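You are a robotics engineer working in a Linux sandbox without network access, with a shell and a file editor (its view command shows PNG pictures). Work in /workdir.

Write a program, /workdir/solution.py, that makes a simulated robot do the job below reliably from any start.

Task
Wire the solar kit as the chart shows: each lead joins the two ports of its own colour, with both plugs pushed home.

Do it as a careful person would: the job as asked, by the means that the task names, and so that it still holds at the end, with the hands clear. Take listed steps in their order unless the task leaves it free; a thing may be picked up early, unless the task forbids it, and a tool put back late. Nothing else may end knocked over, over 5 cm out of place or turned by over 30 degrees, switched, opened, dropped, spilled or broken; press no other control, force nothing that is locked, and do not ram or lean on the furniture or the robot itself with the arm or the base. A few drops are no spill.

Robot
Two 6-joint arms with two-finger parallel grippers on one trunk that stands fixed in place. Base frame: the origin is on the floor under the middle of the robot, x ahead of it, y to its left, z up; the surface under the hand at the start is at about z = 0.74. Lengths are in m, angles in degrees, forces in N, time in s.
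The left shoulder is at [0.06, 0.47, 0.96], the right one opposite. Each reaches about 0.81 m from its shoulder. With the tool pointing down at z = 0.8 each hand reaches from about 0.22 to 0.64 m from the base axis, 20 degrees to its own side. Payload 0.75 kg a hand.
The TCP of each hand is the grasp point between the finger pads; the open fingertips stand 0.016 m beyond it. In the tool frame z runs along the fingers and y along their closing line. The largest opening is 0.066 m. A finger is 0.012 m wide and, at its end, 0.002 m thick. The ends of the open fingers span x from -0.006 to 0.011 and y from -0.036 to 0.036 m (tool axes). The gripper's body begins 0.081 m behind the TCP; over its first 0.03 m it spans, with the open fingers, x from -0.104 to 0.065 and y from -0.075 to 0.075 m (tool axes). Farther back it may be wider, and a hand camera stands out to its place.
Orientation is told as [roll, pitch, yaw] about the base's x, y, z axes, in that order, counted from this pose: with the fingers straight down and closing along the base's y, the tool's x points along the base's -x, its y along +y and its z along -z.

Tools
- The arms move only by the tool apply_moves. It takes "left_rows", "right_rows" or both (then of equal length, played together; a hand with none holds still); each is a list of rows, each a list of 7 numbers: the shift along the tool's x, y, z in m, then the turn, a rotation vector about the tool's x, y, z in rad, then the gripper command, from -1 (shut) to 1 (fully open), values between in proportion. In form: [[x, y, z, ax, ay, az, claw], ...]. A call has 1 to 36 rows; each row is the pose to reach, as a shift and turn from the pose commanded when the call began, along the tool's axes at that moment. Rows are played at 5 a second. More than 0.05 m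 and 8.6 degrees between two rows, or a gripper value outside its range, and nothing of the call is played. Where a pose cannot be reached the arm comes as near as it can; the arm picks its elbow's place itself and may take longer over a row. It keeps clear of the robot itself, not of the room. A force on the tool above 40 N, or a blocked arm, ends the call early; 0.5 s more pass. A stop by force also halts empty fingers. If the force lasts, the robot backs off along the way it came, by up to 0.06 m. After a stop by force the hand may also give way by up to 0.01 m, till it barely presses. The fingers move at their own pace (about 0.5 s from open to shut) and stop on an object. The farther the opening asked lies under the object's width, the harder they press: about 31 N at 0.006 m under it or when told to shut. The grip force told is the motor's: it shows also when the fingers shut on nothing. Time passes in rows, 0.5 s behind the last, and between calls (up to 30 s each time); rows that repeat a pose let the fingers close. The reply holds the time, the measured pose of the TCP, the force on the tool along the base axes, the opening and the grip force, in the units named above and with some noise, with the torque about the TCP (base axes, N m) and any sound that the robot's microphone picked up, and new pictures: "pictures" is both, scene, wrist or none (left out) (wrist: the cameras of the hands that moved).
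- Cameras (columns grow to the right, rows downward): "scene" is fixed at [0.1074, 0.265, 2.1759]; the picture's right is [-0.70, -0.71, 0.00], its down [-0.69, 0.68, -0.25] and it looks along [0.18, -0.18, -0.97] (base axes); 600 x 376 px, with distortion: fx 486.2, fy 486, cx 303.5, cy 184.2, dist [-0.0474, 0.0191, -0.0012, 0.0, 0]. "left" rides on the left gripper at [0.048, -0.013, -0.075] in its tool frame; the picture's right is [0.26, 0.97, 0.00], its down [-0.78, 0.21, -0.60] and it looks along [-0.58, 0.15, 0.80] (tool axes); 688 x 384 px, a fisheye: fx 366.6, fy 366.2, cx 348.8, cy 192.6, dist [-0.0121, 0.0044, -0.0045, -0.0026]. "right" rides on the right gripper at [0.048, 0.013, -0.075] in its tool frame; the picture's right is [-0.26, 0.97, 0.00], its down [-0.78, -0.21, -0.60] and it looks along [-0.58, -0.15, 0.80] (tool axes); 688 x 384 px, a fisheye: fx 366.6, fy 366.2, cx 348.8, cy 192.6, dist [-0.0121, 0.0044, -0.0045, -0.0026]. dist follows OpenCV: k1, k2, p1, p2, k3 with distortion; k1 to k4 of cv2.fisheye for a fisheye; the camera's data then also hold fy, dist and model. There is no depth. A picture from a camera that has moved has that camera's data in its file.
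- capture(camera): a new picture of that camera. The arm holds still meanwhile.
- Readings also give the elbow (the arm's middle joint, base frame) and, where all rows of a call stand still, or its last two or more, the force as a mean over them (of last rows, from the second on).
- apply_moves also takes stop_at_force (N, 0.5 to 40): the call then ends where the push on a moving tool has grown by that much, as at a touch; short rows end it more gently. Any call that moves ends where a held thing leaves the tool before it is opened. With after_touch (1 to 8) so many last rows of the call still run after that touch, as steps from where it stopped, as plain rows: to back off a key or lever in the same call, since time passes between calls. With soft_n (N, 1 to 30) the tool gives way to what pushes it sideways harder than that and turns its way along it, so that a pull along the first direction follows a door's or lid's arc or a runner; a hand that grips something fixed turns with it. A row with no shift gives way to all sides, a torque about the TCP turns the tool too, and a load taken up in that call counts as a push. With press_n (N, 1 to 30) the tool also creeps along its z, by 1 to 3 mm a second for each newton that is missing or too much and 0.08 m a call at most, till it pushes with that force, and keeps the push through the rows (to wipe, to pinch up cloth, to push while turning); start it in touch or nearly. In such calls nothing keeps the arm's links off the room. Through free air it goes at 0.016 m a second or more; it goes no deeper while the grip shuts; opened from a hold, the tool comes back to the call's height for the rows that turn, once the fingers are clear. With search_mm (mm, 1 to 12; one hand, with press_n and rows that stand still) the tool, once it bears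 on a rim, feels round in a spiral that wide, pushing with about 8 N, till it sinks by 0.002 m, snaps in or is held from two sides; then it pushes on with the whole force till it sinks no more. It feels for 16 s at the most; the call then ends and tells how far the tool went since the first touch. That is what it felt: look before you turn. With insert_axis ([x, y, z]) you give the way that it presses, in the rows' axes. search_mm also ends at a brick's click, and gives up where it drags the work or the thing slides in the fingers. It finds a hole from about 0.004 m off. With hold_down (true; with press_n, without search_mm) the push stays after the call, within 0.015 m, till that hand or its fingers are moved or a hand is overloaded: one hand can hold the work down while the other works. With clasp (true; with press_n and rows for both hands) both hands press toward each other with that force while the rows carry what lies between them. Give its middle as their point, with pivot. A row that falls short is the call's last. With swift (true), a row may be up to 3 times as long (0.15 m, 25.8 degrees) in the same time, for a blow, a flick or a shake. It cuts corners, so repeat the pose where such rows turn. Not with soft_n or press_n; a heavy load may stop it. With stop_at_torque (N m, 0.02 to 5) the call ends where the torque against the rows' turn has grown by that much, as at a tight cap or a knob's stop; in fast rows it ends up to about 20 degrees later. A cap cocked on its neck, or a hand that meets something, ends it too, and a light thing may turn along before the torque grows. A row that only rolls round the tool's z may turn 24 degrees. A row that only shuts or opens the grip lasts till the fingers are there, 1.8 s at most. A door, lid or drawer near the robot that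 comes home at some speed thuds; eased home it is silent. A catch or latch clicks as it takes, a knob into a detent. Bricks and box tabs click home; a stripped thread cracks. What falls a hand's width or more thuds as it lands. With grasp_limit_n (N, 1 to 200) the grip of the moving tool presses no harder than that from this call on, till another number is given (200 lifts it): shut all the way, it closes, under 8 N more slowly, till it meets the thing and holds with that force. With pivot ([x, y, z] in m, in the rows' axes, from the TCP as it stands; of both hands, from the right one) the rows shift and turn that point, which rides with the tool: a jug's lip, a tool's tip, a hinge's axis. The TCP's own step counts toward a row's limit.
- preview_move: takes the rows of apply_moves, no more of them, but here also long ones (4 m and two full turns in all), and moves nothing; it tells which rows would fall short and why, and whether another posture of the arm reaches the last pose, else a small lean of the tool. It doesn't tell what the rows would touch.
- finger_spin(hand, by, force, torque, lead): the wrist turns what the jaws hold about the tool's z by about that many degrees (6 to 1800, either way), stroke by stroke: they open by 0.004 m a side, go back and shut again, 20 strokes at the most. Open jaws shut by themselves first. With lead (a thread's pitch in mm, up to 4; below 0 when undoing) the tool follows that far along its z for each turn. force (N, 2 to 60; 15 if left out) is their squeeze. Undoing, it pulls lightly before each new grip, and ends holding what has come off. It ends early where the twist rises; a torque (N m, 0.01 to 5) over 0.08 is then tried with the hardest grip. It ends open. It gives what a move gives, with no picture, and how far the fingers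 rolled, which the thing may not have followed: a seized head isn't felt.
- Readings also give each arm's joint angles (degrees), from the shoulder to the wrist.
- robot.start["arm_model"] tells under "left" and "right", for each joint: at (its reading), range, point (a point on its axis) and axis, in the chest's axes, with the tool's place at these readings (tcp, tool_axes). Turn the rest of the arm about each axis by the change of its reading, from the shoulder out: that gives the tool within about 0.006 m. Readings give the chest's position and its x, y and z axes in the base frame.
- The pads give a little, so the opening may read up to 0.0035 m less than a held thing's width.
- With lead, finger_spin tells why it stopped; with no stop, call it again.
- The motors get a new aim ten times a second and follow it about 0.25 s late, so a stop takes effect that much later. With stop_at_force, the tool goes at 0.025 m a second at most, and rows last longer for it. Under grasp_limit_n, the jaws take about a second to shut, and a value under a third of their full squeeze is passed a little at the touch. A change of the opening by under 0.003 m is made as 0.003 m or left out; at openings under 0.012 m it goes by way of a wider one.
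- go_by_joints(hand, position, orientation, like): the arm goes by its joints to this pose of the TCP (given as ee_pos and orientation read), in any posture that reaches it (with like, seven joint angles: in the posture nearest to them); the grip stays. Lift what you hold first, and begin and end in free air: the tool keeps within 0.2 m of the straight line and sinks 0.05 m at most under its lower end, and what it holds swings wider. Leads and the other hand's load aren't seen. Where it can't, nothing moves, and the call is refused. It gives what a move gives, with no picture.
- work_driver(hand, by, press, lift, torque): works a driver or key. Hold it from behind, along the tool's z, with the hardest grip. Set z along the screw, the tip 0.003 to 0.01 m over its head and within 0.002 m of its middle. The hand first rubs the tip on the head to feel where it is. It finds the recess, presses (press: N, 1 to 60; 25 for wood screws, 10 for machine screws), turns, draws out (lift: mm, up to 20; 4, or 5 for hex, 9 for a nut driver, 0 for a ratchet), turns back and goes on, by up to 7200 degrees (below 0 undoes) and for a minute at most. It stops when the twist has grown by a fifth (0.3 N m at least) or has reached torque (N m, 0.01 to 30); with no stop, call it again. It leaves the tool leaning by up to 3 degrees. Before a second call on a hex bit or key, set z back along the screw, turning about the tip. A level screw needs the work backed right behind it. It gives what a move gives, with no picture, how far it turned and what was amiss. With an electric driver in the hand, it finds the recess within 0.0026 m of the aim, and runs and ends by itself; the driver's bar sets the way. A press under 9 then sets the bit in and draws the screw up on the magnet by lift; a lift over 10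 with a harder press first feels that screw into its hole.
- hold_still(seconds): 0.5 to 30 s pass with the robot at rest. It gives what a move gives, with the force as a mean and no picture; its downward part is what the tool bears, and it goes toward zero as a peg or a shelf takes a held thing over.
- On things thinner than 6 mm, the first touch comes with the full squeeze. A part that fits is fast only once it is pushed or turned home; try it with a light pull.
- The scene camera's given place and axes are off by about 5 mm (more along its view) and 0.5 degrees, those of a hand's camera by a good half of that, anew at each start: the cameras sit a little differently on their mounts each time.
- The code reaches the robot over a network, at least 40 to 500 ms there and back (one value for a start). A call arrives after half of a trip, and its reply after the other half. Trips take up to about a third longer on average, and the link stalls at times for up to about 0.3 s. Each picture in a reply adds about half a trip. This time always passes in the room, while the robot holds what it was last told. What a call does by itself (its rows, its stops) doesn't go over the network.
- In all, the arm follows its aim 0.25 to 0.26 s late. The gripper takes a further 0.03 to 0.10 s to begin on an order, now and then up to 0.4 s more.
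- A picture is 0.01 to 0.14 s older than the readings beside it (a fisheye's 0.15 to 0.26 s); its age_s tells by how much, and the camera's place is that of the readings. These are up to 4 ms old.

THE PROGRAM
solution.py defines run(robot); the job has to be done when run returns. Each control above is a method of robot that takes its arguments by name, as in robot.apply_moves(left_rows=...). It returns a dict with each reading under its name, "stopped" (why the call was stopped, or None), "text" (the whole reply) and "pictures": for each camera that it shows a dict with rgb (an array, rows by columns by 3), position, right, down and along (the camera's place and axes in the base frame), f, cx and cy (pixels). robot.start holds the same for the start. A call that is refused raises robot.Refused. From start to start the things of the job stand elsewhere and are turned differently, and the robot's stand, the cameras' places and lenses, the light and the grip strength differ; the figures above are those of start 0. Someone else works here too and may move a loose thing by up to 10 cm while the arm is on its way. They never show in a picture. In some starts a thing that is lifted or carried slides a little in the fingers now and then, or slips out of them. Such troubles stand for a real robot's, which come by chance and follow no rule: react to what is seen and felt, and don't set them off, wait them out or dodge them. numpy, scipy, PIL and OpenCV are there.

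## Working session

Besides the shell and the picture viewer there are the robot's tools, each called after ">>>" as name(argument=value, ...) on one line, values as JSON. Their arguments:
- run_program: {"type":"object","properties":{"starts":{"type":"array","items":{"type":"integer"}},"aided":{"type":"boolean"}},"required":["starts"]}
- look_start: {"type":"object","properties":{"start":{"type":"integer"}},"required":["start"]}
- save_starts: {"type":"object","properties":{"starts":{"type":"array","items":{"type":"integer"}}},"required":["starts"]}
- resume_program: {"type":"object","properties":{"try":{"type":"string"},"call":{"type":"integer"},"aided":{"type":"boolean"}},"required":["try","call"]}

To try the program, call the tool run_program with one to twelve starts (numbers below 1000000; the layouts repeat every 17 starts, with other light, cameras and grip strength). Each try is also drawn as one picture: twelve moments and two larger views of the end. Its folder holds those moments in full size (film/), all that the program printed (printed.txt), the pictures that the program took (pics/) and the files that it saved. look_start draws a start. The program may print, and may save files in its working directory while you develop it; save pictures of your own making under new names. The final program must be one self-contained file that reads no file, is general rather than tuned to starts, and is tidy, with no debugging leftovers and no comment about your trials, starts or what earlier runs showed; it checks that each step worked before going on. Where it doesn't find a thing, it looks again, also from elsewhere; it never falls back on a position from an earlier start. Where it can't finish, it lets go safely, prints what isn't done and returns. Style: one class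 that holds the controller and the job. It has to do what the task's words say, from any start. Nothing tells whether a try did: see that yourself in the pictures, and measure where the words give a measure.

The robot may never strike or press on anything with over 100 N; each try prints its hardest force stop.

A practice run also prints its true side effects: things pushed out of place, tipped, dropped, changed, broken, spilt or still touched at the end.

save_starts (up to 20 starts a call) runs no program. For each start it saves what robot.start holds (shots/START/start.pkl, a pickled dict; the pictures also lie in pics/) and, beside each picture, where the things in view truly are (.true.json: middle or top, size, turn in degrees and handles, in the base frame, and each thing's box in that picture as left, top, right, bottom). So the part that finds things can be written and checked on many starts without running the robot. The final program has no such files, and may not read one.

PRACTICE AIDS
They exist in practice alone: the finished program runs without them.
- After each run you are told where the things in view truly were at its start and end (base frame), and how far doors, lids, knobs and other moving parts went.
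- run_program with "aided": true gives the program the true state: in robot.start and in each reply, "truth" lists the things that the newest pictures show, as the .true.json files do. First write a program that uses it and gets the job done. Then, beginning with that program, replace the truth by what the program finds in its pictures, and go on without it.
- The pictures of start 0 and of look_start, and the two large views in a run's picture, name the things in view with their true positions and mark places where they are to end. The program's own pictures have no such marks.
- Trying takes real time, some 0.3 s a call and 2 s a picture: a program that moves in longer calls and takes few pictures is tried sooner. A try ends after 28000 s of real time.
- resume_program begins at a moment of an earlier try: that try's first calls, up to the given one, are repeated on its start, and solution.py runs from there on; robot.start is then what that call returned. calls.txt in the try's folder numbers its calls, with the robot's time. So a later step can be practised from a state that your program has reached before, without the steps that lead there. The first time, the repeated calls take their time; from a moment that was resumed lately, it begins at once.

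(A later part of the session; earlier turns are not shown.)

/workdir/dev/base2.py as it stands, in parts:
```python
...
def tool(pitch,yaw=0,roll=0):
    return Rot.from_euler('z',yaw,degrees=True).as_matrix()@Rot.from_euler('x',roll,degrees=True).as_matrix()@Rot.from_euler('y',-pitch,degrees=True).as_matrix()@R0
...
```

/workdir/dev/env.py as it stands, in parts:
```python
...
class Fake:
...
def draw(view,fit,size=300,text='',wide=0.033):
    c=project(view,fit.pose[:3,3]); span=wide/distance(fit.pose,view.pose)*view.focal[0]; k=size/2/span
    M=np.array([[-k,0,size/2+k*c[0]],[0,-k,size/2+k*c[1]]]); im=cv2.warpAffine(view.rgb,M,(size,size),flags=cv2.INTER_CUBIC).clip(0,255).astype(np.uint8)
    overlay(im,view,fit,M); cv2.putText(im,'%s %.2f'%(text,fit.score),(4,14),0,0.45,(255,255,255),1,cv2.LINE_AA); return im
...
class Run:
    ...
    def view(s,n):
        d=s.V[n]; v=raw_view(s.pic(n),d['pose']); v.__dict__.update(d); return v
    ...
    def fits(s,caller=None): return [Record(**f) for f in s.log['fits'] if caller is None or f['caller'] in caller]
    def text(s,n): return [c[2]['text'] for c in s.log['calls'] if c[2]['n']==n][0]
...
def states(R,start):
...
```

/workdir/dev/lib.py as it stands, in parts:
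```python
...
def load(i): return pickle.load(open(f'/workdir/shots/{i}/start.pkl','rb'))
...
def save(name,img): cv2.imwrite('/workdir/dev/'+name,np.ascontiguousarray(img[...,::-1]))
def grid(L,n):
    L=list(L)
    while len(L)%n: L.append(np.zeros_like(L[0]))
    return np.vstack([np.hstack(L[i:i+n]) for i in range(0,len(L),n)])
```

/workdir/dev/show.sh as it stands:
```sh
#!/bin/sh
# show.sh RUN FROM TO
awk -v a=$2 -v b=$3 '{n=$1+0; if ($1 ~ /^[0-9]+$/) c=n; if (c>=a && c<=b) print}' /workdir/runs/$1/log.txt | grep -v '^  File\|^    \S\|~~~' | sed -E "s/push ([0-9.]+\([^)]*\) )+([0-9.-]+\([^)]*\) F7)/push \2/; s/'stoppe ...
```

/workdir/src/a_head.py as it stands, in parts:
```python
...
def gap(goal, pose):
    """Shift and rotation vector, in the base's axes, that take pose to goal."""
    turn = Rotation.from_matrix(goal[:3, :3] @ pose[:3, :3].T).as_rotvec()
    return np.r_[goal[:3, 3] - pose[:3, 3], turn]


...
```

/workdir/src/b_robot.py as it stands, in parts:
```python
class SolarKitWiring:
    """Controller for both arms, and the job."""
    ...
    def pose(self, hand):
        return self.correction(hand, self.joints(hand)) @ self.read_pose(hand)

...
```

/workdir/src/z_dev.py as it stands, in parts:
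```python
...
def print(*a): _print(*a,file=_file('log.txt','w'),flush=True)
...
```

>>> run_program(starts=[4,11,26,32,14,30], aided=true)

```text
start 4: the program ran to its end; ended at 1300 s after 806 calls; force stops 2, the hardest at 40 N; side effects: none; picture: runs/019_start4/film.png
truly, at the start (base frame, m): yellow lead middle [0.309, 0.317, 0.743]; yellow plug middle [0.431, 0.279, 0.747], turned -121.0 degrees; yellow plug middle [0.4, 0.226, 0.747], turned -117.0 degrees; red lead middle [0.306, -0.133, 0.743]; red plug middle [0.433, -0.111, 0.747], turned -93.0 degrees; red plug middle [0.429, -0.171, 0.747], turned -93.0 degrees; white lead middle [0.364, -0.045, 0.743]; white plug middle [0.487, -0.007, 0.747], turned -86.0 degrees; white plug middle [0.491, -0.067, 0.747], turned -86.0 degrees; orange lead middle [0.309, -0.296, 0.744]; orange plug middle [0.421, -0.357, 0.747], turned -128.0 degrees; orange plug middle [0.389, -0.393, 0.747], turned -129.0 degrees; green lead middle [0.324, 0.32, 0.745]; green plug middle [0.422, 0.402, 0.747], turned -63.0 degrees; green plug middle [0.453, 0.344, 0.747], turned -68.0 degrees; blue lead middle [0.344, -0.264, 0.743]
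truly, at the end (base frame, m): yellow lead middle [0.416, 0.246, 0.764]; yellow plug middle [0.519, 0.385, 0.782], turned -89.0 degrees; yellow plug middle [0.519, 0.108, 0.782], turned -89.0 degrees; red lead middle [0.404, 0.175, 0.761]; red plug middle [0.519, 0.277, 0.782], turned -89.0 degrees; red plug middle [0.52, 0.072, 0.782], turned -90.0 degrees; white lead middle [0.399, 0.111, 0.761]; white plug middle [0.519, 0.185, 0.782], turned -90.0 degrees; white plug middle [0.519, 0.036, 0.783], turned -90.0 degrees; orange lead middle [0.402, -0.085, 0.759]; orange plug middle [0.519, 0.0, 0.782], turned -90.0 degrees; orange plug middle [0.519, -0.175, 0.782], turned -90.0 degrees; green lead middle [0.407, -0.145, 0.76]; green plug middle [0.52, -0.036, 0.782], turned -89.0 degrees; green plug middle [0.52, -0.255, 0.782], turned -91.0 degrees; blue lead middle [0.413, -0.203, 0.76]
wired 14 t 1299 steps 14

start 11: the program ran to its end; ended at 1456 s after 905 calls; force stops 4, the hardest at 40 N; side effects: none; picture: runs/019_start11/film.png
truly, at the start (base frame, m): yellow lead middle [0.337, 0.234, 0.745]; yellow plug middle [0.46, 0.27, 0.747], turned -84.0 degrees; yellow plug middle [0.463, 0.21, 0.747], turned -87.0 degrees; red lead middle [0.347, -0.085, 0.744]; red plug middle [0.47, -0.122, 0.747], turned -121.0 degrees; red plug middle [0.439, -0.174, 0.747], turned -117.0 degrees; white lead middle [0.316, -0.081, 0.745]; white plug middle [0.422, -0.007, 0.747], turned -72.0 degrees; white plug middle [0.444, -0.066, 0.747], turned -68.0 degrees; orange lead middle [0.35, -0.403, 0.744]; orange plug middle [0.477, -0.398, 0.747], turned -101.0 degrees; orange plug middle [0.467, -0.457, 0.747], turned -103.0 degrees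; green lead middle [0.303, 0.295, 0.745]; green plug middle [0.404, 0.374, 0.747], turned -64.0 degrees; green plug middle [0.43, 0.32, 0.747], turned -68.0 degrees; blue lead middle [0.335, -0.327, 0.744]
truly, at the end (base frame, m): yellow lead middle [0.416, 0.246, 0.764]; yellow plug middle [0.519, 0.385, 0.782], turned -89.0 degrees; yellow plug middle [0.52, 0.108, 0.782], turned -90.0 degrees; red lead middle [0.405, 0.173, 0.761]; red plug middle [0.52, 0.277, 0.782], turned -90.0 degrees; red plug middle [0.52, 0.072, 0.782], turned -90.0 degrees; white lead middle [0.399, 0.112, 0.76]; white plug middle [0.519, 0.185, 0.782], turned -89.0 degrees; white plug middle [0.519, 0.036, 0.782], turned -90.0 degrees; orange lead middle [0.403, -0.084, 0.767]; orange plug middle [0.52, -0.175, 0.782], turned 90.0 degrees; orange plug middle [0.519, 0.0, 0.782], turned 91.0 degrees; green lead middle [0.407, -0.148, 0.761]; green plug middle [0.52, -0.036, 0.782], turned -89.0 degrees; green plug middle [0.52, -0.255, 0.782], turned -91.0 degrees; blue lead middle [0.413, -0.204, 0.763]
wired 14 t 1456 steps 19

start 26: the program ran to its end; ended at 1215 s after 804 calls; force stops 5, the hardest at 40 N; side effects: none; picture: runs/019_start26/film.png
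truly, at the start (base frame, m): yellow lead middle [0.34, 0.251, 0.743]; yellow plug middle [0.462, 0.291, 0.747], turned -86.0 degrees; yellow plug middle [0.467, 0.231, 0.747], turned -86.0 degrees; red lead middle [0.355, -0.132, 0.743]; red plug middle [0.477, -0.092, 0.747], turned -85.0 degrees; red plug middle [0.482, -0.152, 0.747], turned -85.0 degrees; white lead middle [0.333, 0.032, 0.744]; white plug middle [0.462, 0.018, 0.747], turned -110.0 degrees; white plug middle [0.44, -0.038, 0.747], turned -112.0 degrees; orange lead middle [0.283, -0.331, 0.743]; orange plug middle [0.411, -0.329, 0.747], turned -103.0 degrees; orange plug middle [0.398, -0.387, 0.747], turned -103.0 degrees; green lead middle [0.331, 0.37, 0.743]; green plug middle [0.433, 0.447, 0.747], turned -66.0 degrees; green plug middle [0.458, 0.392, 0.747], turned -66.0 degrees; blue lead middle [0.291, -0.212, 0.743]
truly, at the end (base frame, m): yellow lead middle [0.416, 0.245, 0.764]; yellow plug middle [0.519, 0.385, 0.782], turned -89.0 degrees; yellow plug middle [0.519, 0.107, 0.783], turned -88.0 degrees; red lead middle [0.404, 0.174, 0.761]; red plug middle [0.52, 0.277, 0.782], turned -89.0 degrees; red plug middle [0.519, 0.072, 0.782], turned -89.0 degrees; white lead middle [0.399, 0.112, 0.76]; white plug middle [0.519, 0.185, 0.782], turned -90.0 degrees; white plug middle [0.52, 0.036, 0.782], turned -90.0 degrees; orange lead middle [0.401, -0.087, 0.76]; orange plug middle [0.518, 0.0, 0.783], turned -89.0 degrees; orange plug middle [0.52, -0.175, 0.782], turned -90.0 degrees; green lead middle [0.406, -0.146, 0.76]; green plug middle [0.52, -0.036, 0.782], turned -89.0 degrees; green plug middle [0.519, -0.255, 0.782], turned -91.0 degrees; blue lead middle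 [0.414, -0.205, 0.762]
wired 14 t 1215 steps 18

start 32: the program ran to its end; ended at 1904 s after 1137 calls; force stops 7, the hardest at 40 N; side effects: none; picture: runs/019_start32/film.png
truly, at the start (base frame, m): yellow lead middle [0.35, 0.287, 0.743]; yellow plug middle [0.479, 0.286, 0.747], turned -104.0 degrees; yellow plug middle [0.464, 0.227, 0.747], turned -104.0 degrees; red lead middle [0.303, -0.079, 0.744]; red plug middle [0.426, -0.114, 0.747], turned -118.0 degrees; red plug middle [0.397, -0.165, 0.747], turned -120.0 degrees; white lead middle [0.321, -0.008, 0.743]; white plug middle [0.435, 0.052, 0.747], turned -76.0 degrees; white plug middle [0.449, -0.006, 0.747], turned -77.0 degrees; orange lead middle [0.363, -0.49, 0.743]; orange plug middle [0.454, -0.4, 0.747], turned -59.0 degrees; orange plug middle [0.485, -0.451, 0.747], turned -59.0 degrees; green lead middle [0.309, 0.424, 0.743]; green plug middle [0.432, 0.385, 0.747], turned -121.0 degrees; green plug middle [0.401, 0.334, 0.747], turned -121.0 degrees; blue lead middle [0.356, -0.276, 0.743]
truly, at the end (base frame, m): yellow lead middle [0.372, 0.367, 0.753]; yellow plug middle [0.517, 0.384, 0.783], turned -88.0 degrees; yellow plug middle [0.465, 0.314, 0.747], turned -89.0 degrees; red lead middle [0.405, 0.175, 0.763]; red plug middle [0.519, 0.277, 0.782], turned -90.0 degrees; red plug middle [0.52, 0.072, 0.782], turned -90.0 degrees; white lead middle [0.399, 0.11, 0.761]; white plug middle [0.519, 0.185, 0.782], turned -89.0 degrees; white plug middle [0.52, 0.036, 0.782], turned -90.0 degrees; orange lead middle [0.371, -0.08, 0.745]; orange plug middle [0.461, -0.024, 0.747], turned 142.0 degrees; orange plug middle [0.464, -0.153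, 0.748], turned 36.0 degrees; green lead middle [0.406, -0.147, 0.763]; green plug middle [0.519, -0.036, 0.782], turned -89.0 degrees; green plug middle [0.519, -0.255, 0.782], turned -91.0 degrees; blue lead middle [0.413, -0.203, 0.764]
wired 8 t 1903 steps 27

start 14: the program ran to its end; ended at 1373 s after 800 calls; force stops 4, the hardest at 53 N; side effects: none; picture: runs/019_start14/film.png
truly, at the start (base frame, m): yellow lead middle [0.328, 0.305, 0.744]; yellow plug middle [0.455, 0.305, 0.747], turned -109.0 degrees; yellow plug middle [0.443, 0.24, 0.747], turned -105.0 degrees; red lead middle [0.35, -0.115, 0.743]; red plug middle [0.475, -0.086, 0.747], turned -91.0 degrees; red plug middle [0.474, -0.146, 0.747], turned -91.0 degrees; white lead middle [0.338, 0.008, 0.743]; white plug middle [0.463, 0.038, 0.747], turned -90.0 degrees; white plug middle [0.463, -0.022, 0.747], turned -90.0 degrees; orange lead middle [0.349, -0.406, 0.743]; orange plug middle [0.476, -0.39, 0.747], turned -96.0 degrees; orange plug middle [0.47, -0.449, 0.747], turned -96.0 degrees; green lead middle [0.348, 0.328, 0.745]; green plug middle [0.443, 0.416, 0.747], turned -64.0 degrees; green plug middle [0.47, 0.364, 0.747], turned -61.0 degrees; blue lead middle [0.279, -0.213, 0.743]
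truly, at the end (base frame, m): yellow lead middle [0.416, 0.244, 0.768]; yellow plug middle [0.519, 0.108, 0.782], turned 90.0 degrees; yellow plug middle [0.519, 0.385, 0.783], turned 90.0 degrees; red lead middle [0.404, 0.175, 0.761]; red plug middle [0.518, 0.277, 0.782], turned -89.0 degrees; red plug middle [0.52, 0.072, 0.782], turned -90.0 degrees; white lead middle [0.4, 0.109, 0.76]; white plug middle [0.52, 0.185, 0.782], turned -90.0 degrees; white plug middle [0.52, 0.036, 0.782], turned -90.0 degrees; orange lead middle [0.401, -0.089, 0.759]; orange plug middle [0.519, -0.001, 0.782], turned -88.0 degrees; orange plug middle [0.52, -0.175, 0.782], turned -90.0 degrees; green lead middle [0.407, -0.146, 0.76]; green plug middle [0.52, -0.036, 0.782], turned -89.0 degrees; green plug middle [0.519, -0.255, 0.782], turned -91.0 degrees; blue lead middle [0.413, -0.204, 0.761]
wired 14 t 1372 steps 16

start 30: the program ran to its end; ended at 1833 s after 954 calls; force stops 6, the hardest at 64 N; side effects: none; picture: runs/019_start30/film.png
truly, at the start (base frame, m): yellow lead middle [0.314, 0.197, 0.743]; yellow plug middle [0.421, 0.268, 0.747], turned -70.0 degrees; yellow plug middle [0.441, 0.212, 0.747], turned -70.0 degrees; red lead middle [0.355, -0.081, 0.743]; red plug middle [0.48, -0.109, 0.747], turned -116.0 degrees; red plug middle [0.454, -0.163, 0.747], turned -116.0 degrees; white lead middle [0.289, 0.051, 0.744]; white plug middle [0.416, 0.059, 0.747], turned -103.0 degrees; white plug middle [0.409, -0.001, 0.747], turned -100.0 degrees; orange lead middle [0.358, -0.354, 0.743]; orange plug middle [0.485, -0.341, 0.747], turned -98.0 degrees; orange plug middle [0.477, -0.4, 0.747], turned -98.0 degrees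; green lead middle [0.301, 0.305, 0.743]; green plug middle [0.401, 0.387, 0.747], turned -64.0 degrees; green plug middle [0.427, 0.333, 0.747], turned -64.0 degrees; blue lead middle [0.284, -0.316, 0.744]
truly, at the end (base frame, m): yellow lead middle [0.416, 0.246, 0.764]; yellow plug middle [0.519, 0.384, 0.783], turned -89.0 degrees; yellow plug middle [0.519, 0.108, 0.783], turned -90.0 degrees; red lead middle [0.405, 0.175, 0.761]; red plug middle [0.519, 0.277, 0.782], turned -89.0 degrees; red plug middle [0.519, 0.072, 0.782], turned -90.0 degrees; white lead middle [0.4, 0.114, 0.76]; white plug middle [0.519, 0.185, 0.782], turned -90.0 degrees; white plug middle [0.52, 0.036, 0.782], turned -91.0 degrees; orange lead middle [0.401, -0.089, 0.759]; orange plug middle [0.519, -0.001, 0.782], turned -88.0 degrees; orange plug middle [0.52, -0.175, 0.782], turned -91.0 degrees; green lead middle [0.405, -0.145, 0.76]; green plug middle [0.519, -0.036, 0.782], turned -90.0 degrees; green plug middle [0.519, -0.255, 0.782], turned -91.0 degrees; blue lead middle [0.413, -0.203, 0.761]
wired 14 t 1832 steps 15
```

```bash
cd /workdir; cp solution.py dev/sol_019.py; cat dev/brief.sh; grep -v "sweep\|set_fingers\| fit " runs/019_start32/log.txt | cut -c1-230 | sed 's/stopped in row/row/'
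```

```text
#!/bin/sh
# brief.sh RUN FROM TO : one line per step, pushes shortened
/workdir/dev/show.sh $1 ${2:-0} ${3:-9999} | grep -v "fit check\|set_fingers.*op [12][0-9].[0-9] $\|fit pick\|ADVANCE\| scan \|DRAW F-12:[^ ]*$" | sed -E 's/true\[[^]]*\] yaw[^ ]* //; s/ askew.*worth/ w/; s/ roll .*//; s/fit measure_hold [a-z]*/hold/; s/push ([^ ]*) .* (F[1-9][0-9]*:[^ ]*( 40 N .\])?) F0.*/push \1 \2/' | cut -c1-150
Sat Jan  2 00:16:53 2027
 21    31 CAL 54 [540.6   0.  782. ] -0.13 yel384/4 red276/5 whi185/3 yel108/5 red71/4 whi35/3 ora-1/4 gre-37/3 blu-73/4 pur-109/4 ora-176/2 gre-256/3 blu-338/6 pur-412/4
 35    47 CARRY left green at [245. 473.] -33 len 242 to [245. 487.] worth 8.4/-30.6
 63   104 CARRY left yellow at [274. 308.] -14 len 242 to [244. 372.] worth 10.0/17.9
 91   161 CARRY left red at [234. -36.] -30 len 242 to [244. 251.] worth 7.1/25.0
120   225 CARRY right orange at [ 295. -537.] 31 len 242 to [ 245. -121.] worth 10.0/25.9
148   278 CARRY right purple at [248. 112.] 2 len 242 to [ 244. -491.] worth 4.3/31.3
177   343 CARRY right blue at [ 276. -282.] 3 len 242 to [ 244. -361.] worth 10.0/17.9
205   394 CARRY left white at [237. -19.] 10 len 242 to [245. 128.] worth 6.4/14.0
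233   449 CARRY left red at [237. 242.] -4 len 242 to [245. 249.] worth 6.1/10.3
262   508 CARRY right purple at [ 452. -453.] -165 len 242 to [ 246. -485.] worth 7.5/8.0
the fingers did not get the purple cord alone
285   550 CARRY left green at [237. 472.] -2 len 242 to [244.   6.] worth 5.2/-67.0
313   608 CARRY right green at [249.  19.] -6 len 242 to [ 244. -242.] worth 6.4/20.4
341   658 == ADVANCE orange 0
344   669   scan orange 0 [ 446. -127.] ora(447,-165,-2)1.00/0.00 ora(445,-89,2)1.00/0.00
344   669 PICK right ora(447,-165,-2)1.00/0.00 lean 44 twist 0 worth 22.0
350   680 INSERT right orange -176 roll 0 worth 12.0
something holds the orange plug back
360   694 PUT BACK right
366   704 == ADVANCE orange 1
368   707   scan orange 0 [ 448. -159.] ora(448,-159,1)1.00/0.00
370   710   scan orange -30 [ 447. -159.] ora(447,-159,0)1.00/0.00
372   713   scan orange 30 [ 448. -123.] ora(447,-159,2)1.00/0.00 ora(450,-86,11)0.98/0.00
372   713 PICK right ora(448,-159,1)1.00/0.00 lean 44 twist 0 worth 22.0
378   724 INSERT right orange -176 roll 0 worth 12.0
something holds the orange plug back
388   738 PUT BACK right
394   748 == ADVANCE orange 2
396   752   scan orange 0 [ 448. -152.] ora(448,-152,3)0.91/0.00
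398   755   scan orange -30 [ 448. -152.] ora(448,-152,3)0.95/0.00
400   758   scan orange 30 [ 449. -118.] ora(447,-152,5)1.00/0.00 ora(451,-84,15)0.96/0.00
400   758 PICK right ora(448,-152,3)0.91/0.00 lean 44 twist 0 worth 22.0
406   768 INSERT right orange -176 roll 0 worth 12.0
something holds the orange plug back
416   783 PUT BACK right
422   792 == ADVANCE orange 3
422   792 REARRANGE orange True
436   809 CARRY right orange at [ 243. -134.] 3 len 242 to [ 243. -129.] worth 6.4/10.4
465   868 == ADVANCE orange 4
468   879   scan orange 0 [ 456. -130.] ora(452,-154,6)1.00/0.00 ora(461,-106,2)1.00/0.00
468   879 PICK right ora(452,-154,6)1.00/0.00 lean 44 twist 0 worth 22.0
474   890 INSERT right orange -176 roll 0 worth 12.0
something holds the orange plug back
484   904 PUT BACK right
490   913 == ADVANCE orange 5
492   917   scan orange 0 [ 457. -127.] ora(455,-149,3)1.00/0.00 ora(460,-105,7)1.00/0.00
492   917 PICK right ora(455,-149,3)1.00/0.00 lean 44 twist 0 worth 22.0
498   928 INSERT right orange -176 roll 0 worth 12.0
something holds the orange plug back
508   942 PUT BACK right
514   952 == ADVANCE orange 6
516   956   scan orange 0 [ 459. -123.] ora(457,-143,2)1.00/0.00 ora(461,-102,9)1.00/0.00
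516   956 PICK right ora(457,-143,2)1.00/0.00 lean 44 twist 0 worth 22.0
522   966 INSERT right orange -176 roll 0 worth 12.0
something holds the orange plug back
532   981 PUT BACK right
538   990 == ADVANCE orange 7
538   990 REARRANGE orange False
552  1007 CARRY right orange at [ 364. -106.] -1 len 113 to [310. -70.] worth 10.0/33.0
580  1056 == ADVANCE orange 8
583  1067   scan orange 0 [ 421. -110.] ora(426,-149,-40)1.00/0.00 ora(417,-71,9)1.00/0.00
583  1067 PICK right ora(426,-149,-40)1.00/0.00 lean 44 twist 0 worth 22.0
589  1077 INSERT right orange -176 roll 0 worth 12.0
something holds the orange plug back
599  1092 PUT BACK right
605  1103 == ADVANCE orange 9
607  1107   scan orange 0 [ 429. -145.] ora(429,-145,-26)1.00/0.00
609  1109   scan orange -30 [ 409. -101.] ora(429,-145,-27)0.98/0.00 ora(390,-56,56)1.00/0.00
609  1109 PICK right ora(429,-145,-26)1.00/0.00 lean 44 twist 0 worth 22.0
615  1119 INSERT right orange -176 roll 0 worth 12.0
something holds the orange plug back
625  1134 PUT BACK right
631  1144 == ADVANCE white 0
634  1152   scan white 0 [449. 116.] whi(447,83,-1)1.00/0.00 whi(451,148,-1)0.98/0.00
634  1152 PICK left whi(451,148,-1)0.98/0.00 lean 44 twist 0 worth 22.0
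640  1163 INSERT left white 184 roll 0 worth 12.0
655  1183      push 16.1(0.0,-0.3) 12.7(-0.2,-0.5) 9.0(-0.8,-0.2) 7.4(-1.2,-0.8) F7:6.9(-1.4,-0.9)[19] F12:4.1(-0.2,-0.1)[19] F16:2.8(-0.6,-0.2)[27] F20:0.1(-0.8,0.6)[28] F23:-1.2(0.7,1.1)[8]['heard: snap', 'row 3 (left
658  1186 WIRED white
659  1186 == ADVANCE white 0
661  1191   scan white 0 [456.  77.] whi(456,77,-13)1.00/0.00
661  1191 PICK left whi(456,77,-13)1.00/0.00 lean 44 twist 0 worth 22.0
667  1201 INSERT left white 35 roll 0 worth 12.0
681  1223      push 15.4(0.3,0.1) 13.0(-1.0,-0.2) 9.8(0.2,0.5) 8.3(-0.7,-0.6) F7:5.4(-0.1,0.2)[7] F12:3.9(-0.3,0.3)[17] F16:2.4(-0.8,0.0)[25] F20:-1.1(-1.2,0.2)[26]['heard: snap'] F0:-1.2(0.6,0.2)[21]
684  1226 WIRED white
685  1226 == ADVANCE green 0
688  1234   scan green 0 [ 453. -241.] gre(456,-258,0)1.00/0.00 gre(450,-225,1)1.00/0.00
688  1234 PICK right gre(450,-225,1)1.00/0.00 lean 44 twist 0 worth 22.0
694  1245 INSERT right green -37 roll 0 worth 12.0
710  1268      push 15.6(2.1,0.3) 11.9(0.1,0.7) 10.6(-0.5,0.4) 6.7(-1.6,-0.4) F7:5.1(-1.0,-0.2)[14] F12:4.2(-0.2,-0.5)[22] F16:2.9(-0.1,-0.2)[25] F20:2.2(0.1,-0.1)[28] F23:1.3(0.3,0.1)[32] F26:0.3(-0.2,1.3)[8]['row 2 (r
713  1271 STARTED green
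714  1271 == ADVANCE green 1
714  1271 AGAIN green
724  1288      push F7:0.0(0.1,-0.1)[22] F12:-0.2(0.2,-0.2)[19] F16:-0.3(0.4,-0.3)[34] F0:-0.2(-0.3,-0.1)[17]
727  1294      DRAW F-12:0.2(-0.7,0.2)[12] F-20:61.2(43.7,-18.2)[3]
727  1294 INSERT right green -37 roll 0 worth 12.0
742  1316      push 15.9(0.6,0.0) 12.2(1.1,-0.3) 9.8(-0.3,0.0) 6.4(-1.4,-1.1) F7:4.9(-0.9,-1.0)[11] F12:2.9(-0.1,0.1)[24] F16:1.6(-0.0,-0.1)[32] F20:1.0(0.1,0.0)[29] F23:-2.1(0.2,0.0)[30]['heard: snap'] F0:-2.6(-0.6,0.1)[10]
745  1320 WIRED green
746  1320 == ADVANCE green 0
748  1324   scan green 0 [ 441. -233.] gre(441,-233,-46)1.00/0.00
748  1324 PICK right gre(441,-233,-46)1.00/0.00 lean 44 twist 0 worth 22.0
754  1334 INSERT right green -256 roll 0 worth 12.0
769  1357      push 15.9(-0.3,-0.4) 12.5(1.4,-0.6) 9.9(0.4,-0.8) 6.2(-0.4,0.0) F7:4.1(-0.2,0.1)[18] F12:1.9(-0.3,-0.2)[19] F16:0.1(-0.4,-0.0)[24] F20:-2.0(-0.2,0.4)[30] F23:-3.4(-0.1,0.3)[37]['heard: snap'] F0:-3.2(-0.7,0.3)[12]
772  1361 WIRED green
773  1361 == ADVANCE red 0
775  1365   scan red 0 [447. 243.] red(451,202,-7)0.98/0.00 red(444,285,-1)1.00/0.02
775  1365 PICK left red(444,285,-1)1.00/0.02 lean 44 twist 0 worth 22.0
781  1376 INSERT left red 276 roll 0 worth 12.0
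798  1398      push 15.5(-0.7,-0.5) 12.5(-0.6,-0.9) 9.9(-1.8,-0.8) 9.2(0.1,-1.0) 7.5(1.3,-0.2) F7:5.8(0.1,0.1)[10] F12:5.7(-0.1,-0.2)[20] F16:3.6(-0.3,1.1)[21] F20:1.7(-0.6,1.7)[28] F23:0.7(-0.8,2.3)[39] F26:0.7(0.3,2.6)[8]['stopp
801  1402 STARTED red
802  1402 == ADVANCE red 1
802  1402 AGAIN red
812  1417      push F7:1.7(-0.5,0.0)[21] F12:1.5(-0.9,-0.3)[27] F16:1.1(-1.5,-0.4)[34] F0:1.3(-0.7,-0.3)[19]
815  1422      DRAW F-12:2.0(0.3,-0.1)[12] F-20:30.0(-18.4,-20.9)[2]
815  1422 INSERT left red 276 roll 0 worth 12.0
829  1441      push 16.2(-0.3,-0.0) 12.6(0.1,-0.1) 9.6(0.5,-0.6) 6.7(-0.4,-1.2) F7:4.2(0.0,-0.7)[13] F12:2.9(-0.5,-0.6)[22] F16:1.0(-0.5,-0.8)[26] F20:-2.0(-0.8,-0.2)[29]['heard: snap'] F0:-1.7(0.2,0.2)[16]
832  1445 WIRED red
833  1445 == ADVANCE red 0
835  1449   scan red 0 [464. 191.] red(464,191,-7)0.72/0.24
835  1449 REARRANGE red False
849  1466 CARRY left red at [372. 209.] -17 len 116 to [339. 250.] worth 10.0/35.2
877  1514 == ADVANCE red 1
880  1524   scan red 0 [440. 239.] red(440,239,9)1.00/0.00
880  1524 PICK left red(440,239,9)1.00/0.00 lean 44 twist 0 worth 22.0
886  1535 INSERT left red 71 roll 0 worth 12.0
899  1555      push 17.3(-0.3,-0.6) 12.3(-0.9,-0.6) 8.7(-0.8,-0.3) 7.8(-1.3,-0.0) F7:4.9(-0.3,-0.1)[17] F12:2.8(-0.7,-0.1)[18] F16:-1.3(-0.8,-0.3)[24]['heard: snap'] F0:-1.2(0.2,-0.3)[20]
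902  1558 WIRED red
903  1558 == ADVANCE blue 0
905  1561   scan blue 0 [ 446. -375.] blu(444,-407,-3)1.00/0.00 blu(447,-343,-4)1.00/0.00
905  1561 PICK right blu(447,-343,-4)1.00/0.00 lean 44 twist 0 worth 22.0
911  1573 INSERT right blue -73 roll 0 worth 12.0
926  1600      push 16.7(-0.5,-0.4) 11.5(1.4,-0.2) 10.7(1.1,0.0) 6.7(0.8,-0.2) F7:5.2(0.1,0.1)[18] F12:2.1(0.0,-0.5)[18] F16:-0.8(-0.1,-0.5)[24] F20:-2.6(0.2,-0.8)[36]['heard: snap'] F0:-2.5(-0.3,-0.8)[13]
929  1604 WIRED blue
930  1604 == ADVANCE blue 0
932  1608   scan blue 0 [ 432. -374.] blu(432,-374,-65)1.00/0.00
932  1608 PICK right blu(432,-374,-65)1.00/0.00 lean 47 twist 0 worth 21.6
938  1619 INSERT right blue -338 roll 0 worth 12.0
954  1642      push 16.1(0.4,-0.3) 11.8(0.2,0.2) 9.7(0.5,-0.6) 5.4(-1.2,0.2) F7:3.5(-1.2,0.0)[19] F12:1.4(-0.8,-0.4)[22] F16:0.6(-0.6,-0.6)[30] F20:-0.4(-0.4,-0.6)[30] F23:-1.9(-0.2,0.0)[39] F26:-2.3(-0.9,0.3)[5]['row 2
957  1646 STARTED blue
958  1646 == ADVANCE blue 1
958  1646 AGAIN blue
969  1662      push F7:-0.2(0.2,-0.1)[19] F12:-0.4(0.2,-0.4)[25] F16:-0.9(0.3,-0.3)[28] F20:-1.5(0.3,-0.5)[35]['heard: snap'] F0:-1.7(-0.1,-0.1)[10]
972  1666 WIRED blue
973  1666 == ADVANCE yellow 0
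975  1669   scan yellow 0 [449. 370.] yel(450,333,-1)1.00/0.00 yel(448,407,4)1.00/0.00
975  1669 PICK left yel(448,407,4)1.00/0.00 lean 40 twist 0 worth 19.9
981  1681 INSERT left yellow 384 roll 10 worth 10.5
994  1700      push 15.8(0.3,-0.8) 11.5(-0.0,-0.3) 9.9(0.7,-0.5) 6.9(-0.3,-0.7) F7:6.2(-0.0,-0.7)[17] F12:5.8(-0.2,-1.0)[24] F16:5.4(-0.2,-1.2)[27] F0:4.5(0.6,-1.7)[8]
996  1703      DRAW F-12:18.0(-4.9,-12.6)[4]
1010  1721      push 15.5(1.1,1.5) 11.8(-0.4,0.8) 9.6(0.3,0.2) 6.8(0.4,-0.2) F7:5.4(-0.4,-0.4)[15] F12:2.9(-0.2,0.1)[20] F16:0.2(-0.5,2.2)[30] F20:0.5(-0.0,2.0)[5]['row 3 (left hand): force 40 N '] F0:0.5(-0.0,2.2)[13]
1013  1725 STARTED yellow
1014  1725 == ADVANCE yellow 1
1014  1725 AGAIN yellow
1026  1742      push F7:1.3(-0.4,-0.2)[24] F12:0.5(-0.8,-0.5)[26] F16:0.3(-1.0,-0.6)[31] F20:-0.2(-1.2,-0.8)[37] F23:-0.5(-1.3,-0.7)[37] F0:-0.7(-0.4,-0.3)[18]
1029  1747      DRAW F-12:-0.1(0.2,-0.3)[14] F-20:23.3(-8.8,-20.8)[2]
1029  1747 INSERT left yellow 384 roll -30 worth -inf
the yellow plug sits badly in the fingers
1031  1753 PUT BACK left
1037  1767 == ADVANCE yellow 2
1039  1772   scan yellow 0 [454. 363.] yel(447,406,0)0.94/0.00 yel(461,321,-5)0.96/0.00
1039  1772 PICK left yel(447,406,0)0.94/0.00 lean 40 twist 0 worth 17.7
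1045  1784 INSERT left yellow 384 roll 10 worth 10.5
1059  1804      push 15.7(-0.1,-0.2) 11.8(0.0,-0.1) 9.4(0.3,-0.2) 7.6(0.8,-0.4) F7:6.3(0.5,0.1)[13] F12:6.0(0.2,-0.1)[24] F16:2.9(-0.7,1.6)[23] F20:0.3(-1.1,3.8)[34] F0:0.3(-0.3,4.0)[8]
1064  1810 STARTED yellow
1065  1810 == ADVANCE yellow 3
1065  1810 AGAIN yellow
1077  1827      push F7:-0.5(-0.9,-0.3)[23] F12:-0.6(-1.1,-0.4)[33] F16:-0.8(-1.4,-0.7)[39] F0:-0.6(-0.6,-0.3)[18]
1080  1832      DRAW F-12:0.7(0.2,-0.7)[11] F-20:24.6(-9.0,-23.3)[4]
1080  1832 INSERT left yellow 384 roll 10 worth 10.5
1095  1852      push 15.4(-0.4,0.0) 12.1(-0.1,-0.2) 9.6(1.4,-1.1) 9.2(1.5,-0.9) 9.1(1.4,-0.9) 8.0(0.5,-1.0) F7:7.1(-0.5,-0.5)[12] F12:6.6(-1.2,-0.2)[21] F16:5.9(-1.9,-0.7)[23] F0:5.9(-1.0,-0.1)[4]
1097  1854      DRAW F-12:20.3(-6.1,-11.0)[4]
1110  1872      push 15.2(-0.4,1.0) 12.1(-0.6,0.4) 9.2(-0.5,0.8) 7.6(-0.7,0.5) F7:7.2(-0.9,0.1)[16] F12:6.7(-1.5,-0.6)[20] F16:6.6(-1.8,-0.7)[26] F0:6.6(-1.0,-0.4)[4]
1112  1875      DRAW F-12:20.2(-3.5,-10.7)[3]
1130  1898      push 13.2(2.2,4.1) 11.5(0.2,2.7) 9.3(0.7,2.5) 9.5(0.8,1.4) 6.9(0.3,0.3) F7:6.2(-1.1,0.1)[15] F12:5.1(-1.5,-0.3)[16] F16:4.3(-1.6,-0.3)[21] F20:2.4(-1.7,0.2)[26] F23:1.9(-1.8,0.3)[34] F26:1.2(-1.8,0.3)[36] F29:0.6(-
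1135  1903 STARTED yellow
1136  1903 == ADVANCE yellow 4
Traceback (most recent call last):
  File "solution.py", line 1621, in run
    try: globals().get('experiment',(lambda w:(getattr(w,'_sorted',0) or w.attempt(w.sort_leads),w.wire_all(),w.park('left'),w.park('right'))) if w.ports else SolarKitWiring.run)(w)
         ~~~~~~~~~~~~~~~~~~~~~~~~~~~~~~~~~~~~~~~~~~~~~~~~~~~~~~~~~~~~~~~~~~~~~~~~~~~~~~~~~~~~~~~~~~~~~~~~~~~~~~~~~~~~~~~~~~~~~~~~~~~~~~~~~~~~~~~~~~~~~~~~~~~~~~~~~~~~~~~~~~~~~~~~~^^^
  File "solution.py", line 1482, in run
    self.wire_all()
    ~~~~~~~~~~~~~^^
  File "solution.py", line 1525, in g
    r=f(w,*a,**k)
  File "solution.py", line 1471, in wire_all
    self.wire(colour)
    ~~~~~~~~~^^^^^^^^
  File "solution.py", line 1464, in wire
    self.attempt(self.advance, colour, setbacks)
    ~~~~~~~~~~~~^^^^^^^^^^^^^^^^^^^^^^^^^^^^^^^^
  File "solution.py", line 1443, in attempt
    step(*arguments)
    ~~~~^^^^^^^^^^^^
  File "solution.py", line 1524, in g
    if before: before(w,*a,**k)
               ~~~~~~^^^^^^^^^^
  File "solution.py", line 1612, in _checkpoint
    if w._steps-1.5*sum(p.home for p in w.ports)>_PATIENCE: raise _Abort()
                                                            ^^^^^^^^^^^^^^
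<run_path>._Abort

1136  1903 CAL 84 [540.3   0.  782. ] -0.19 yel384/5 red276/5 whi184/3 yel108/9 red71/5 whi35/4 ora-1/13 gre-37/11 blu-73/5 pur-109/6 ora-176/3 gre-256/3 blu-338/8 pur-412/4
Sat Jan  2 00:58:07 2027 cpu 113 wired 8
```

```bash
cd /workdir && awk '$1>=344 && $1<=392' runs/019_start32/log.txt | cut -c1-200; cat > dev/t.py <<'EOF'
exec(open('/workdir/dev/env.py').read())
R=Run('019_start32')
L=[]
for f in R.fits(['measure_hold'])[:3]+R.fits(['measure_hold'])[8:9]:
    v=R.view(f.n); L.append(draw(v,f,340,str(f.n)))
for f in R.fits(['pick'])[:3]+R.fits(['pick'])[8:9]:
    v=R.view(f.n); L.append(draw(v,f,340,str(f.n)))
save('o.png',grid(L,4))
w=SolarKitWiring(Fake(32)); st=pickle.load(open(R.dir+'/ck_341.pkl','rb')); vars(w).update(st)
for c in R.log['calls']:
    n=c[2]['n']
    if 350<=n<=360 and c[0]=='apply_moves':
        w.reading={**w.reading,**c[2]}; print(n,(w.pose('right')[:3,3]*1000).round(1),w.reading['right_force'],w.reading['right_opening'],[ (np.array(t['centre'])*1000).round(1) for t in c[2].get('truth',[]) if t['name']=='orange plug'])
EOF
python dev/t.py
```

```text
344   669   scan orange 0 [ 446. -127.] ora(447,-165,-2)1.00/0.00 ora(445,-89,2)1.00/0.00
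344   669 PICK right ora(447,-165,-2)1.00/0.00 lean 44 twist 0 worth 22.0
346            fit pick orange 0.57 [0.8 0.8 0.1] [ 0.2 -0.2  0.9] true[-6. -1.  0.] yaw-0 tilt90
350   680      set_fingers r P[ 443. -159.  758.] miss[ 0.8 -5.1  0.7] F[-7. -6. 11.] op 12.9 
350   680 INSERT right orange -176 roll 0 worth 12.0
352            fit measure_hold orange 0.96 [ 2.5  0.3 -0.6] [ 0.1 -1.1 -1. ] true[-7.  1.  0.] yaw+1 tilt90
360   694 PUT BACK right
364   702      set_fingers r P[ 442. -159.  758.] miss[0.5 0.1 3.9] F[-1. -2. -0.] op 24.8 
366   704 == ADVANCE orange 1
368   707   scan orange 0 [ 448. -159.] ora(448,-159,1)1.00/0.00
370   710   scan orange -30 [ 447. -159.] ora(447,-159,0)1.00/0.00
372   713   scan orange 30 [ 448. -123.] ora(447,-159,2)1.00/0.00 ora(450,-86,11)0.98/0.00
372   713 PICK right ora(448,-159,1)1.00/0.00 lean 44 twist 0 worth 22.0
374            fit pick orange 0.51 [-0.5  0.5  0.8] [-0.1 -0.5  0.8] true[-4. -0. -1.] yaw-0 tilt90
378   724      set_fingers r P[ 442. -153.  758.] miss[ 1.2 -5.3  1.3] F[-6. -4.  9.] op 12.9 
378   724 INSERT right orange -176 roll 0 worth 12.0
380            fit measure_hold orange 0.94 [ 3.1  0.1 -1.1] [-0.2 -0.2 -1.1] true[-6.  1.  0.] yaw+2 tilt90
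388   738 PUT BACK right
392   746      set_fingers r P[ 441. -153.  758.] miss[ 1.  -0.7  4. ] F[ 0. -2.  2.] op 24.8 
350 [ 442.8 -159.3  758.3] [-7.3, -6.4, 11.2] 0.0129 [array([441., -89., 747.]), array([ 443., -158.,  747.])]
351 [ 422.9 -190.7  758.4] [-6.4, -5.6, 9.4] 0.0129 [array([441., -89., 747.]), array([ 423., -190.,  747.])]
353 [ 469.9 -177.7  779. ] [-2.3, -1.7, -4.1] 0.0129 [array([441., -89., 747.]), array([ 470., -177.,  768.])]
354 [ 492.3 -174.5  788.4] [-7.6, -5.5, 4.7] 0.0129 [array([441., -89., 747.]), array([ 492., -173.,  777.])]
355 [ 498.2 -175.4  788.2] [-6.8, -6.3, 4.0] 0.0129 [array([445., -86., 747.]), array([ 498., -174.,  777.])]
356 [ 503.3 -174.8  788.5] [-7.4, -6.0, 4.2] 0.0129 [array([445., -86., 747.]), array([ 503., -174.,  777.])]
357 [ 506.2 -176.3  787.9] [-7.9, -5.3, 4.5] 0.0129 [array([447., -85., 747.]), array([ 506., -175.,  776.])]
358 [ 508.4 -175.1  787.8] [-7.5, -5.7, 5.5] 0.0129 [array([447., -85., 747.]), array([ 509., -174.,  776.])]
359 [ 509.3 -175.8  787.7] [-5.5, -4.4, 4.9] 0.0129 [array([447., -85., 747.]), array([ 509., -175.,  776.])]
360 [ 509.4 -175.7  787.7] [-5.2, -4.4, 4.1] 0.0129 [array([447., -85., 747.]), array([ 510., -175.,  776.])]
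```

View /workdir/dev/o.png

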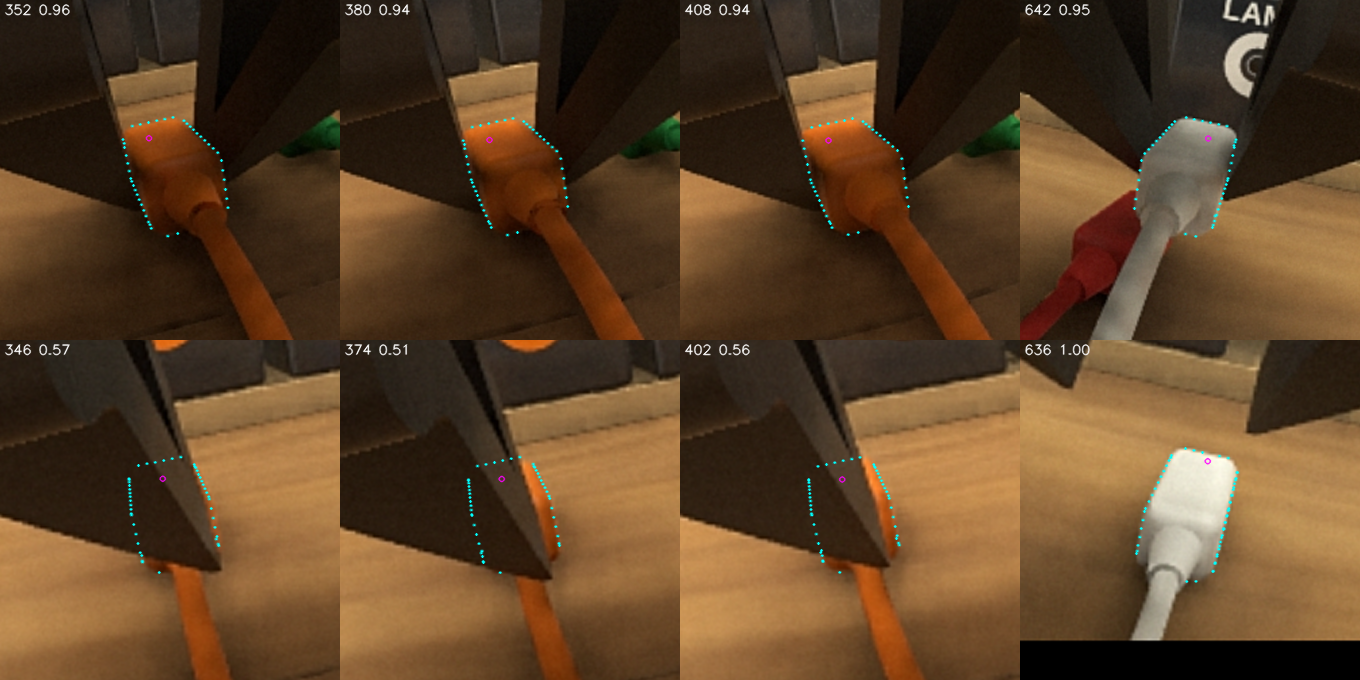

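```bash
cd /workdir && cat > dev/t.py <<'EOF'
exec(open('/workdir/dev/env.py').read())
R=Run('019_start32')
S=states(R,32)
for s in S:
    if s.hand=='right' and (326<=s.n<=362 or 686<=s.n<=700): print(s.n,np.degrees(s.q).round(),(s.tool[:3,3]*1000).round(),'aim-tool',(gap(s.aim,s.tool)[:3]*1000).round(),'dq',np.degrees(s.dq).round(1),'tau',s.tau.round(1))
print(R.text(351))
EOF
python dev/t.py
```

```text
326 [ 45.  22. 130.  18.  39. -49.] [ 229. -249.  760.] aim-tool [16. 12. 26.] dq [-0.6 -3.6 -2.9 -1.9  4.7  1.6] tau [-1.6  2.6 -1.3 -0.5 -1.9  0. ]
327 [ 44.  15. 130.  14.  47. -46.] [ 230. -257.  796.] aim-tool [15. 13. 31.] dq [-0.7 -3.3 -4.4 -0.7  6.8  0.7] tau [ 0.1 -1.6 -0.5  0.   0.7 -0.1]
328 [ 44.   4. 129.  12.  59. -43.] [ 226. -261.  861.] aim-tool [15. 12. 30.] dq [-0.6 -1.8 -5.4 -0.4  6.3  0.5] tau [ 0.4 -1.5 -0.4  0.3  1.  -0. ]
329 [ 56.  32.  55.  -8. 108. -36.] [ 337. -104. 1012.] aim-tool [11. 12. 28.] dq [ -0.3   4.1 -12.5  -0.2   7.5  -1.8] tau [ 0.2 -0.4 -2.2 -0.1 -1.7  0.1]
332 [ 43.   6.  94. -10.  93. -46.] [ 334. -262. 1009.] aim-tool [12. 11. 30.] dq [-0.2  1.1 -7.6  0.4  4.9 -1.8] tau [-0.4  0.1  3.2  0.   1.8  0. ]
335 [ 20. -10. 112. -13.  86. -68.] [ 334. -419. 1012.] aim-tool [12.  9. 27.] dq [ 0.7  1.3 -6.7  0.4  4.8 -0.7] tau [-0.5 -0.2  2.6  0.1  1.4 -0. ]
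338 [-12. -14. 115. -14.  78. -99.] [ 330. -576. 1013.] aim-tool [17.  8. 25.] dq [ 2.4  1.4 -6.3  0.   4.7  0.7] tau [ 0.3 -0.7 -2.9 -0.3 -1.7 -0. ]
343 [49. 26. 86.  0. 69. 49.] [ 361. -123.  890.] aim-tool [13. 14. 27.] dq [-0.3  1.2 -7.5  0.8  5.9 -1. ] tau [-0.  -0.7 -3.6 -0.  -2.2  0. ]
345 [ 56.  33. 119. -86.  38. 135.] [ 396. -187.  770.] aim-tool [11. 17. 25.] dq [-0.4 -2.9 -3.2  6.5 -0.7 -8.8] tau [ 1.1  0.6 -2.1 -0.6 -1.3 -0.1]
347 [ 54.  35. 112. -85.  36. 130.] [ 425. -167.  773.] aim-tool [12. 14. 25.] dq [-0.6 -2.6 -3.3  7.6 -0.9 -9.6] tau [ 1.1  0.4 -2.4 -0.5 -1.4  0.1]
348 [ 52.  38. 111. -86.  34. 130.] [ 437. -170.  761.] aim-tool [11. 15. 25.] dq [-0.2 -2.4 -3.4  7.8 -0.4 -9.8] tau [ 0.5  1.2 -1.6 -0.5 -1.1 -0.1]
349 [ 52.  39. 109. -87.  34. 129.] [ 441. -165.  758.] aim-tool [14. 10. 21.] dq [-0.9 -1.9 -3.1  6.6 -0.6 -8.5] tau [-0.2  4.2 -1.9 -0.6 -1.6 -0. ]
350 [ 52.  39. 109. -87.  34. 129.] [ 443. -165.  758.] aim-tool [12. 10. 21.] dq [-0.7 -2.  -2.9  6.7 -0.7 -8.2] tau [ 0.3  3.3 -1.2 -0.2 -1.5  0.1]
351 [ 51.  36. 118. -94.  34. 138.] [ 423. -196.  759.] aim-tool [12. 15. 24.] dq [ -0.4  -2.8  -3.3   8.3  -1.4 -10.3] tau [ 0.5  2.4 -1.4 -0.5 -1.3 -0.1]
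353 [ 46.  36. 108. -80.  30. 116.] [ 469. -183.  779.] aim-tool [15. 17. 35.] dq [ -0.2  -3.1  -3.7   9.1  -0.  -10.7] tau [ 0.2 -2.5 -2.2 -0.4 -0.2  0.1]
354 [ 44.  36. 105. -80.  29. 115.] [ 492. -180.  788.] aim-tool [13. 16. 25.] dq [ -0.   -1.6  -4.2   9.4   0.1 -10.7] tau [ 0.3  0.7 -2.2 -0.3 -1.1  0.1]
355 [ 44.  37. 104. -79.  29. 112.] [ 497. -181.  788.] aim-tool [13. 15. 26.] dq [ -0.   -1.5  -4.4  10.1   0.3 -11.4] tau [ 0.8  0.4 -2.4 -0.4 -1.   0.1]
356 [ 43.  37. 102. -77.  29. 110.] [ 502. -180.  788.] aim-tool [13. 14. 25.] dq [ -0.   -1.5  -4.1   9.4   0.5 -10.3] tau [ 0.6  0.5 -2.4 -0.4 -1.2  0.1]
357 [ 43.  37. 102. -77.  29. 109.] [ 505. -182.  787.] aim-tool [13. 15. 26.] dq [  0.1  -1.5  -4.2   9.3   0.7 -10.3] tau [ 0.3  0.6 -2.3 -0.4 -1.2  0. ]
358 [ 43.  38. 101. -76.  29. 108.] [ 507. -181.  787.] aim-tool [13. 14. 26.] dq [ -0.   -1.6  -4.1   9.2   0.6 -10.2] tau [ 0.5  1.2 -1.9 -0.2 -1.3  0.1]
359 [ 43.  38. 101. -76.  29. 108.] [ 508. -181.  787.] aim-tool [12. 14. 26.] dq [  0.1  -1.6  -4.    9.1   0.6 -10.1] tau [ 0.5  1.3 -1.2 -0.3 -0.9 -0.1]
360 [ 43.  38. 101. -76.  29. 108.] [ 508. -181.  787.] aim-tool [12. 14. 26.] dq [  0.1  -1.7  -3.9   9.1   0.7 -10. ] tau [ 0.6  0.9 -1.4 -0.4 -0.9 -0.1]
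361 [ 49.  35. 111. -85.  31. 124.] [ 450. -183.  772.] aim-tool [12. 16. 36.] dq [ -0.   -3.9  -2.9   8.4  -0.1 -10.2] tau [-1.4 -2.3  1.7  0.2  1.8 -0.1]
362 [ 52.  37. 113. -89.  35. 132.] [ 432. -180.  759.] aim-tool [11. 15. 25.] dq [-0.2 -2.6 -2.9  6.8 -0.6 -8.7] tau [-0.2  1.9 -1.2 -0.4 -0.5 -0.1]
687 [ 37.  14. 100.   0.  67.  37.] [ 378. -224.  914.] aim-tool [14. 13. 29.] dq [-0.2  0.9 -7.4  0.7  6.2 -0.7] tau [ 0.2 -0.7 -3.5  0.  -1.8 -0. ]
689 [ 48.  26. 128. -99.  32. 138.] [ 412. -236.  793.] aim-tool [13. 16. 29.] dq [ -0.4  -3.9  -3.5  10.   -2.2 -12.3] tau [ 0.5  0.8 -1.7 -0.5 -0.7 -0.1]
691 [  46.   30.  124. -102.   31.  140.] [ 429. -228.  780.] aim-tool [15. 14. 28.] dq [ -0.6  -3.5  -3.4   9.6  -2.5 -11.6] tau [ 0.3  1.3 -1.6 -0.5 -0.8 -0.1]
692 [  45.   32.  122. -105.   30.  142.] [ 441. -228.  768.] aim-tool [15. 14. 27.] dq [ -0.5  -3.3  -3.4   9.5  -2.7 -11.2] tau [ 0.3  1.3 -1.6 -0.5 -0.8 -0.1]
693 [  44.   34.  120. -106.   30.  142.] [ 450. -229.  760.] aim-tool [14. 15. 28.] dq [ -0.3  -3.4  -3.1   8.9  -2.6 -10.8] tau [ 0.5  1.7 -1.  -0.3 -1.  -0. ]
694 [  44.   34.  120. -106.   30.  143.] [ 450. -228.  760.] aim-tool [13. 14. 28.] dq [ -0.3  -3.5  -2.9   9.   -2.6 -11.1] tau [ 0.2  0.9 -1.1 -0.3 -0.2 -0. ]
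695 [ 61.  48.  83. -60.  46. 104.] [437. -49. 779.] aim-tool [12. 18. 31.] dq [-0.5 -1.4 -5.1  5.4  1.5 -7.6] tau [ 1.2  1.2 -2.  -0.5 -2.1 -0.1]
697 [ 57.  50.  75. -56.  45.  96.] [474. -39. 792.] aim-tool [13. 15. 32.] dq [-0.6 -1.  -5.5  5.6  2.1 -7.6] tau [ 1.1  0.  -2.8 -0.5 -2.2  0. ]
698 [ 56.  51.  71. -54.  45.  91.] [493. -40. 793.] aim-tool [13. 14. 31.] dq [-0.5 -0.7 -5.6  5.1  2.4 -6.9] tau [ 1.5 -0.1 -3.  -0.4 -2.1  0. ]
699 [ 55.  52.  70. -54.  45.  91.] [502. -43. 792.] aim-tool [12. 15. 32.] dq [-0.3 -0.8 -5.6  4.9  2.5 -7. ] tau [ 1.7  0.2 -2.8 -0.5 -2.4 -0.1]
700 [ 55.  53.  68. -53.  45.  90.] [505. -40. 793.] aim-tool [12. 13. 32.] dq [-0.5 -0.8 -5.3  4.9  2.4 -6.8] tau [ 1.   0.1 -1.6 -0.3 -1.2 -0.1]
t: 682.1
left_ee_pos: [0.3433, 0.4952, 0.9184]
left_orientation: [-3.5, 1.1, 0.7]
left_force: [3.7, 0.1, -0.8]
left_moment: [0.01, 0.09, 0.01]
left_opening: 0.0658
left_gripper_force: 0.1
left_joint angles: [-7.4, -6.0, 0.0, 125.3, 3.8, 62.3, -8.6]
left_elbow: [0.0881, 0.4739, 1.265]
right_ee_pos: [0.4228, -0.1965, 0.7591]
right_orientation: [-1.9, -44.3, 0.0]
right_force: [-6.4, -5.6, 9.4]
right_moment: [-0.07, -0.06, -0.19]
right_opening: 0.0129
right_gripper_force: 32.9
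right_joint angles: [51.4, 35.5, 0.0, 117.6, -94.2, 34.5, 137.8]
right_elbow: [0.199, -0.2958, 1.1699]
right joints allow a turn about the tool's z of: [30.0, -310.0]
chest position: [-0.0002, -0.0002, 0.9601]
chest axes: [[1.0, 0.0, 0.0001], [0.0, 1.0, 0.0], [-0.0001, 0.0, 1.0]]
stops so far: 1, the hardest at 40 N
```

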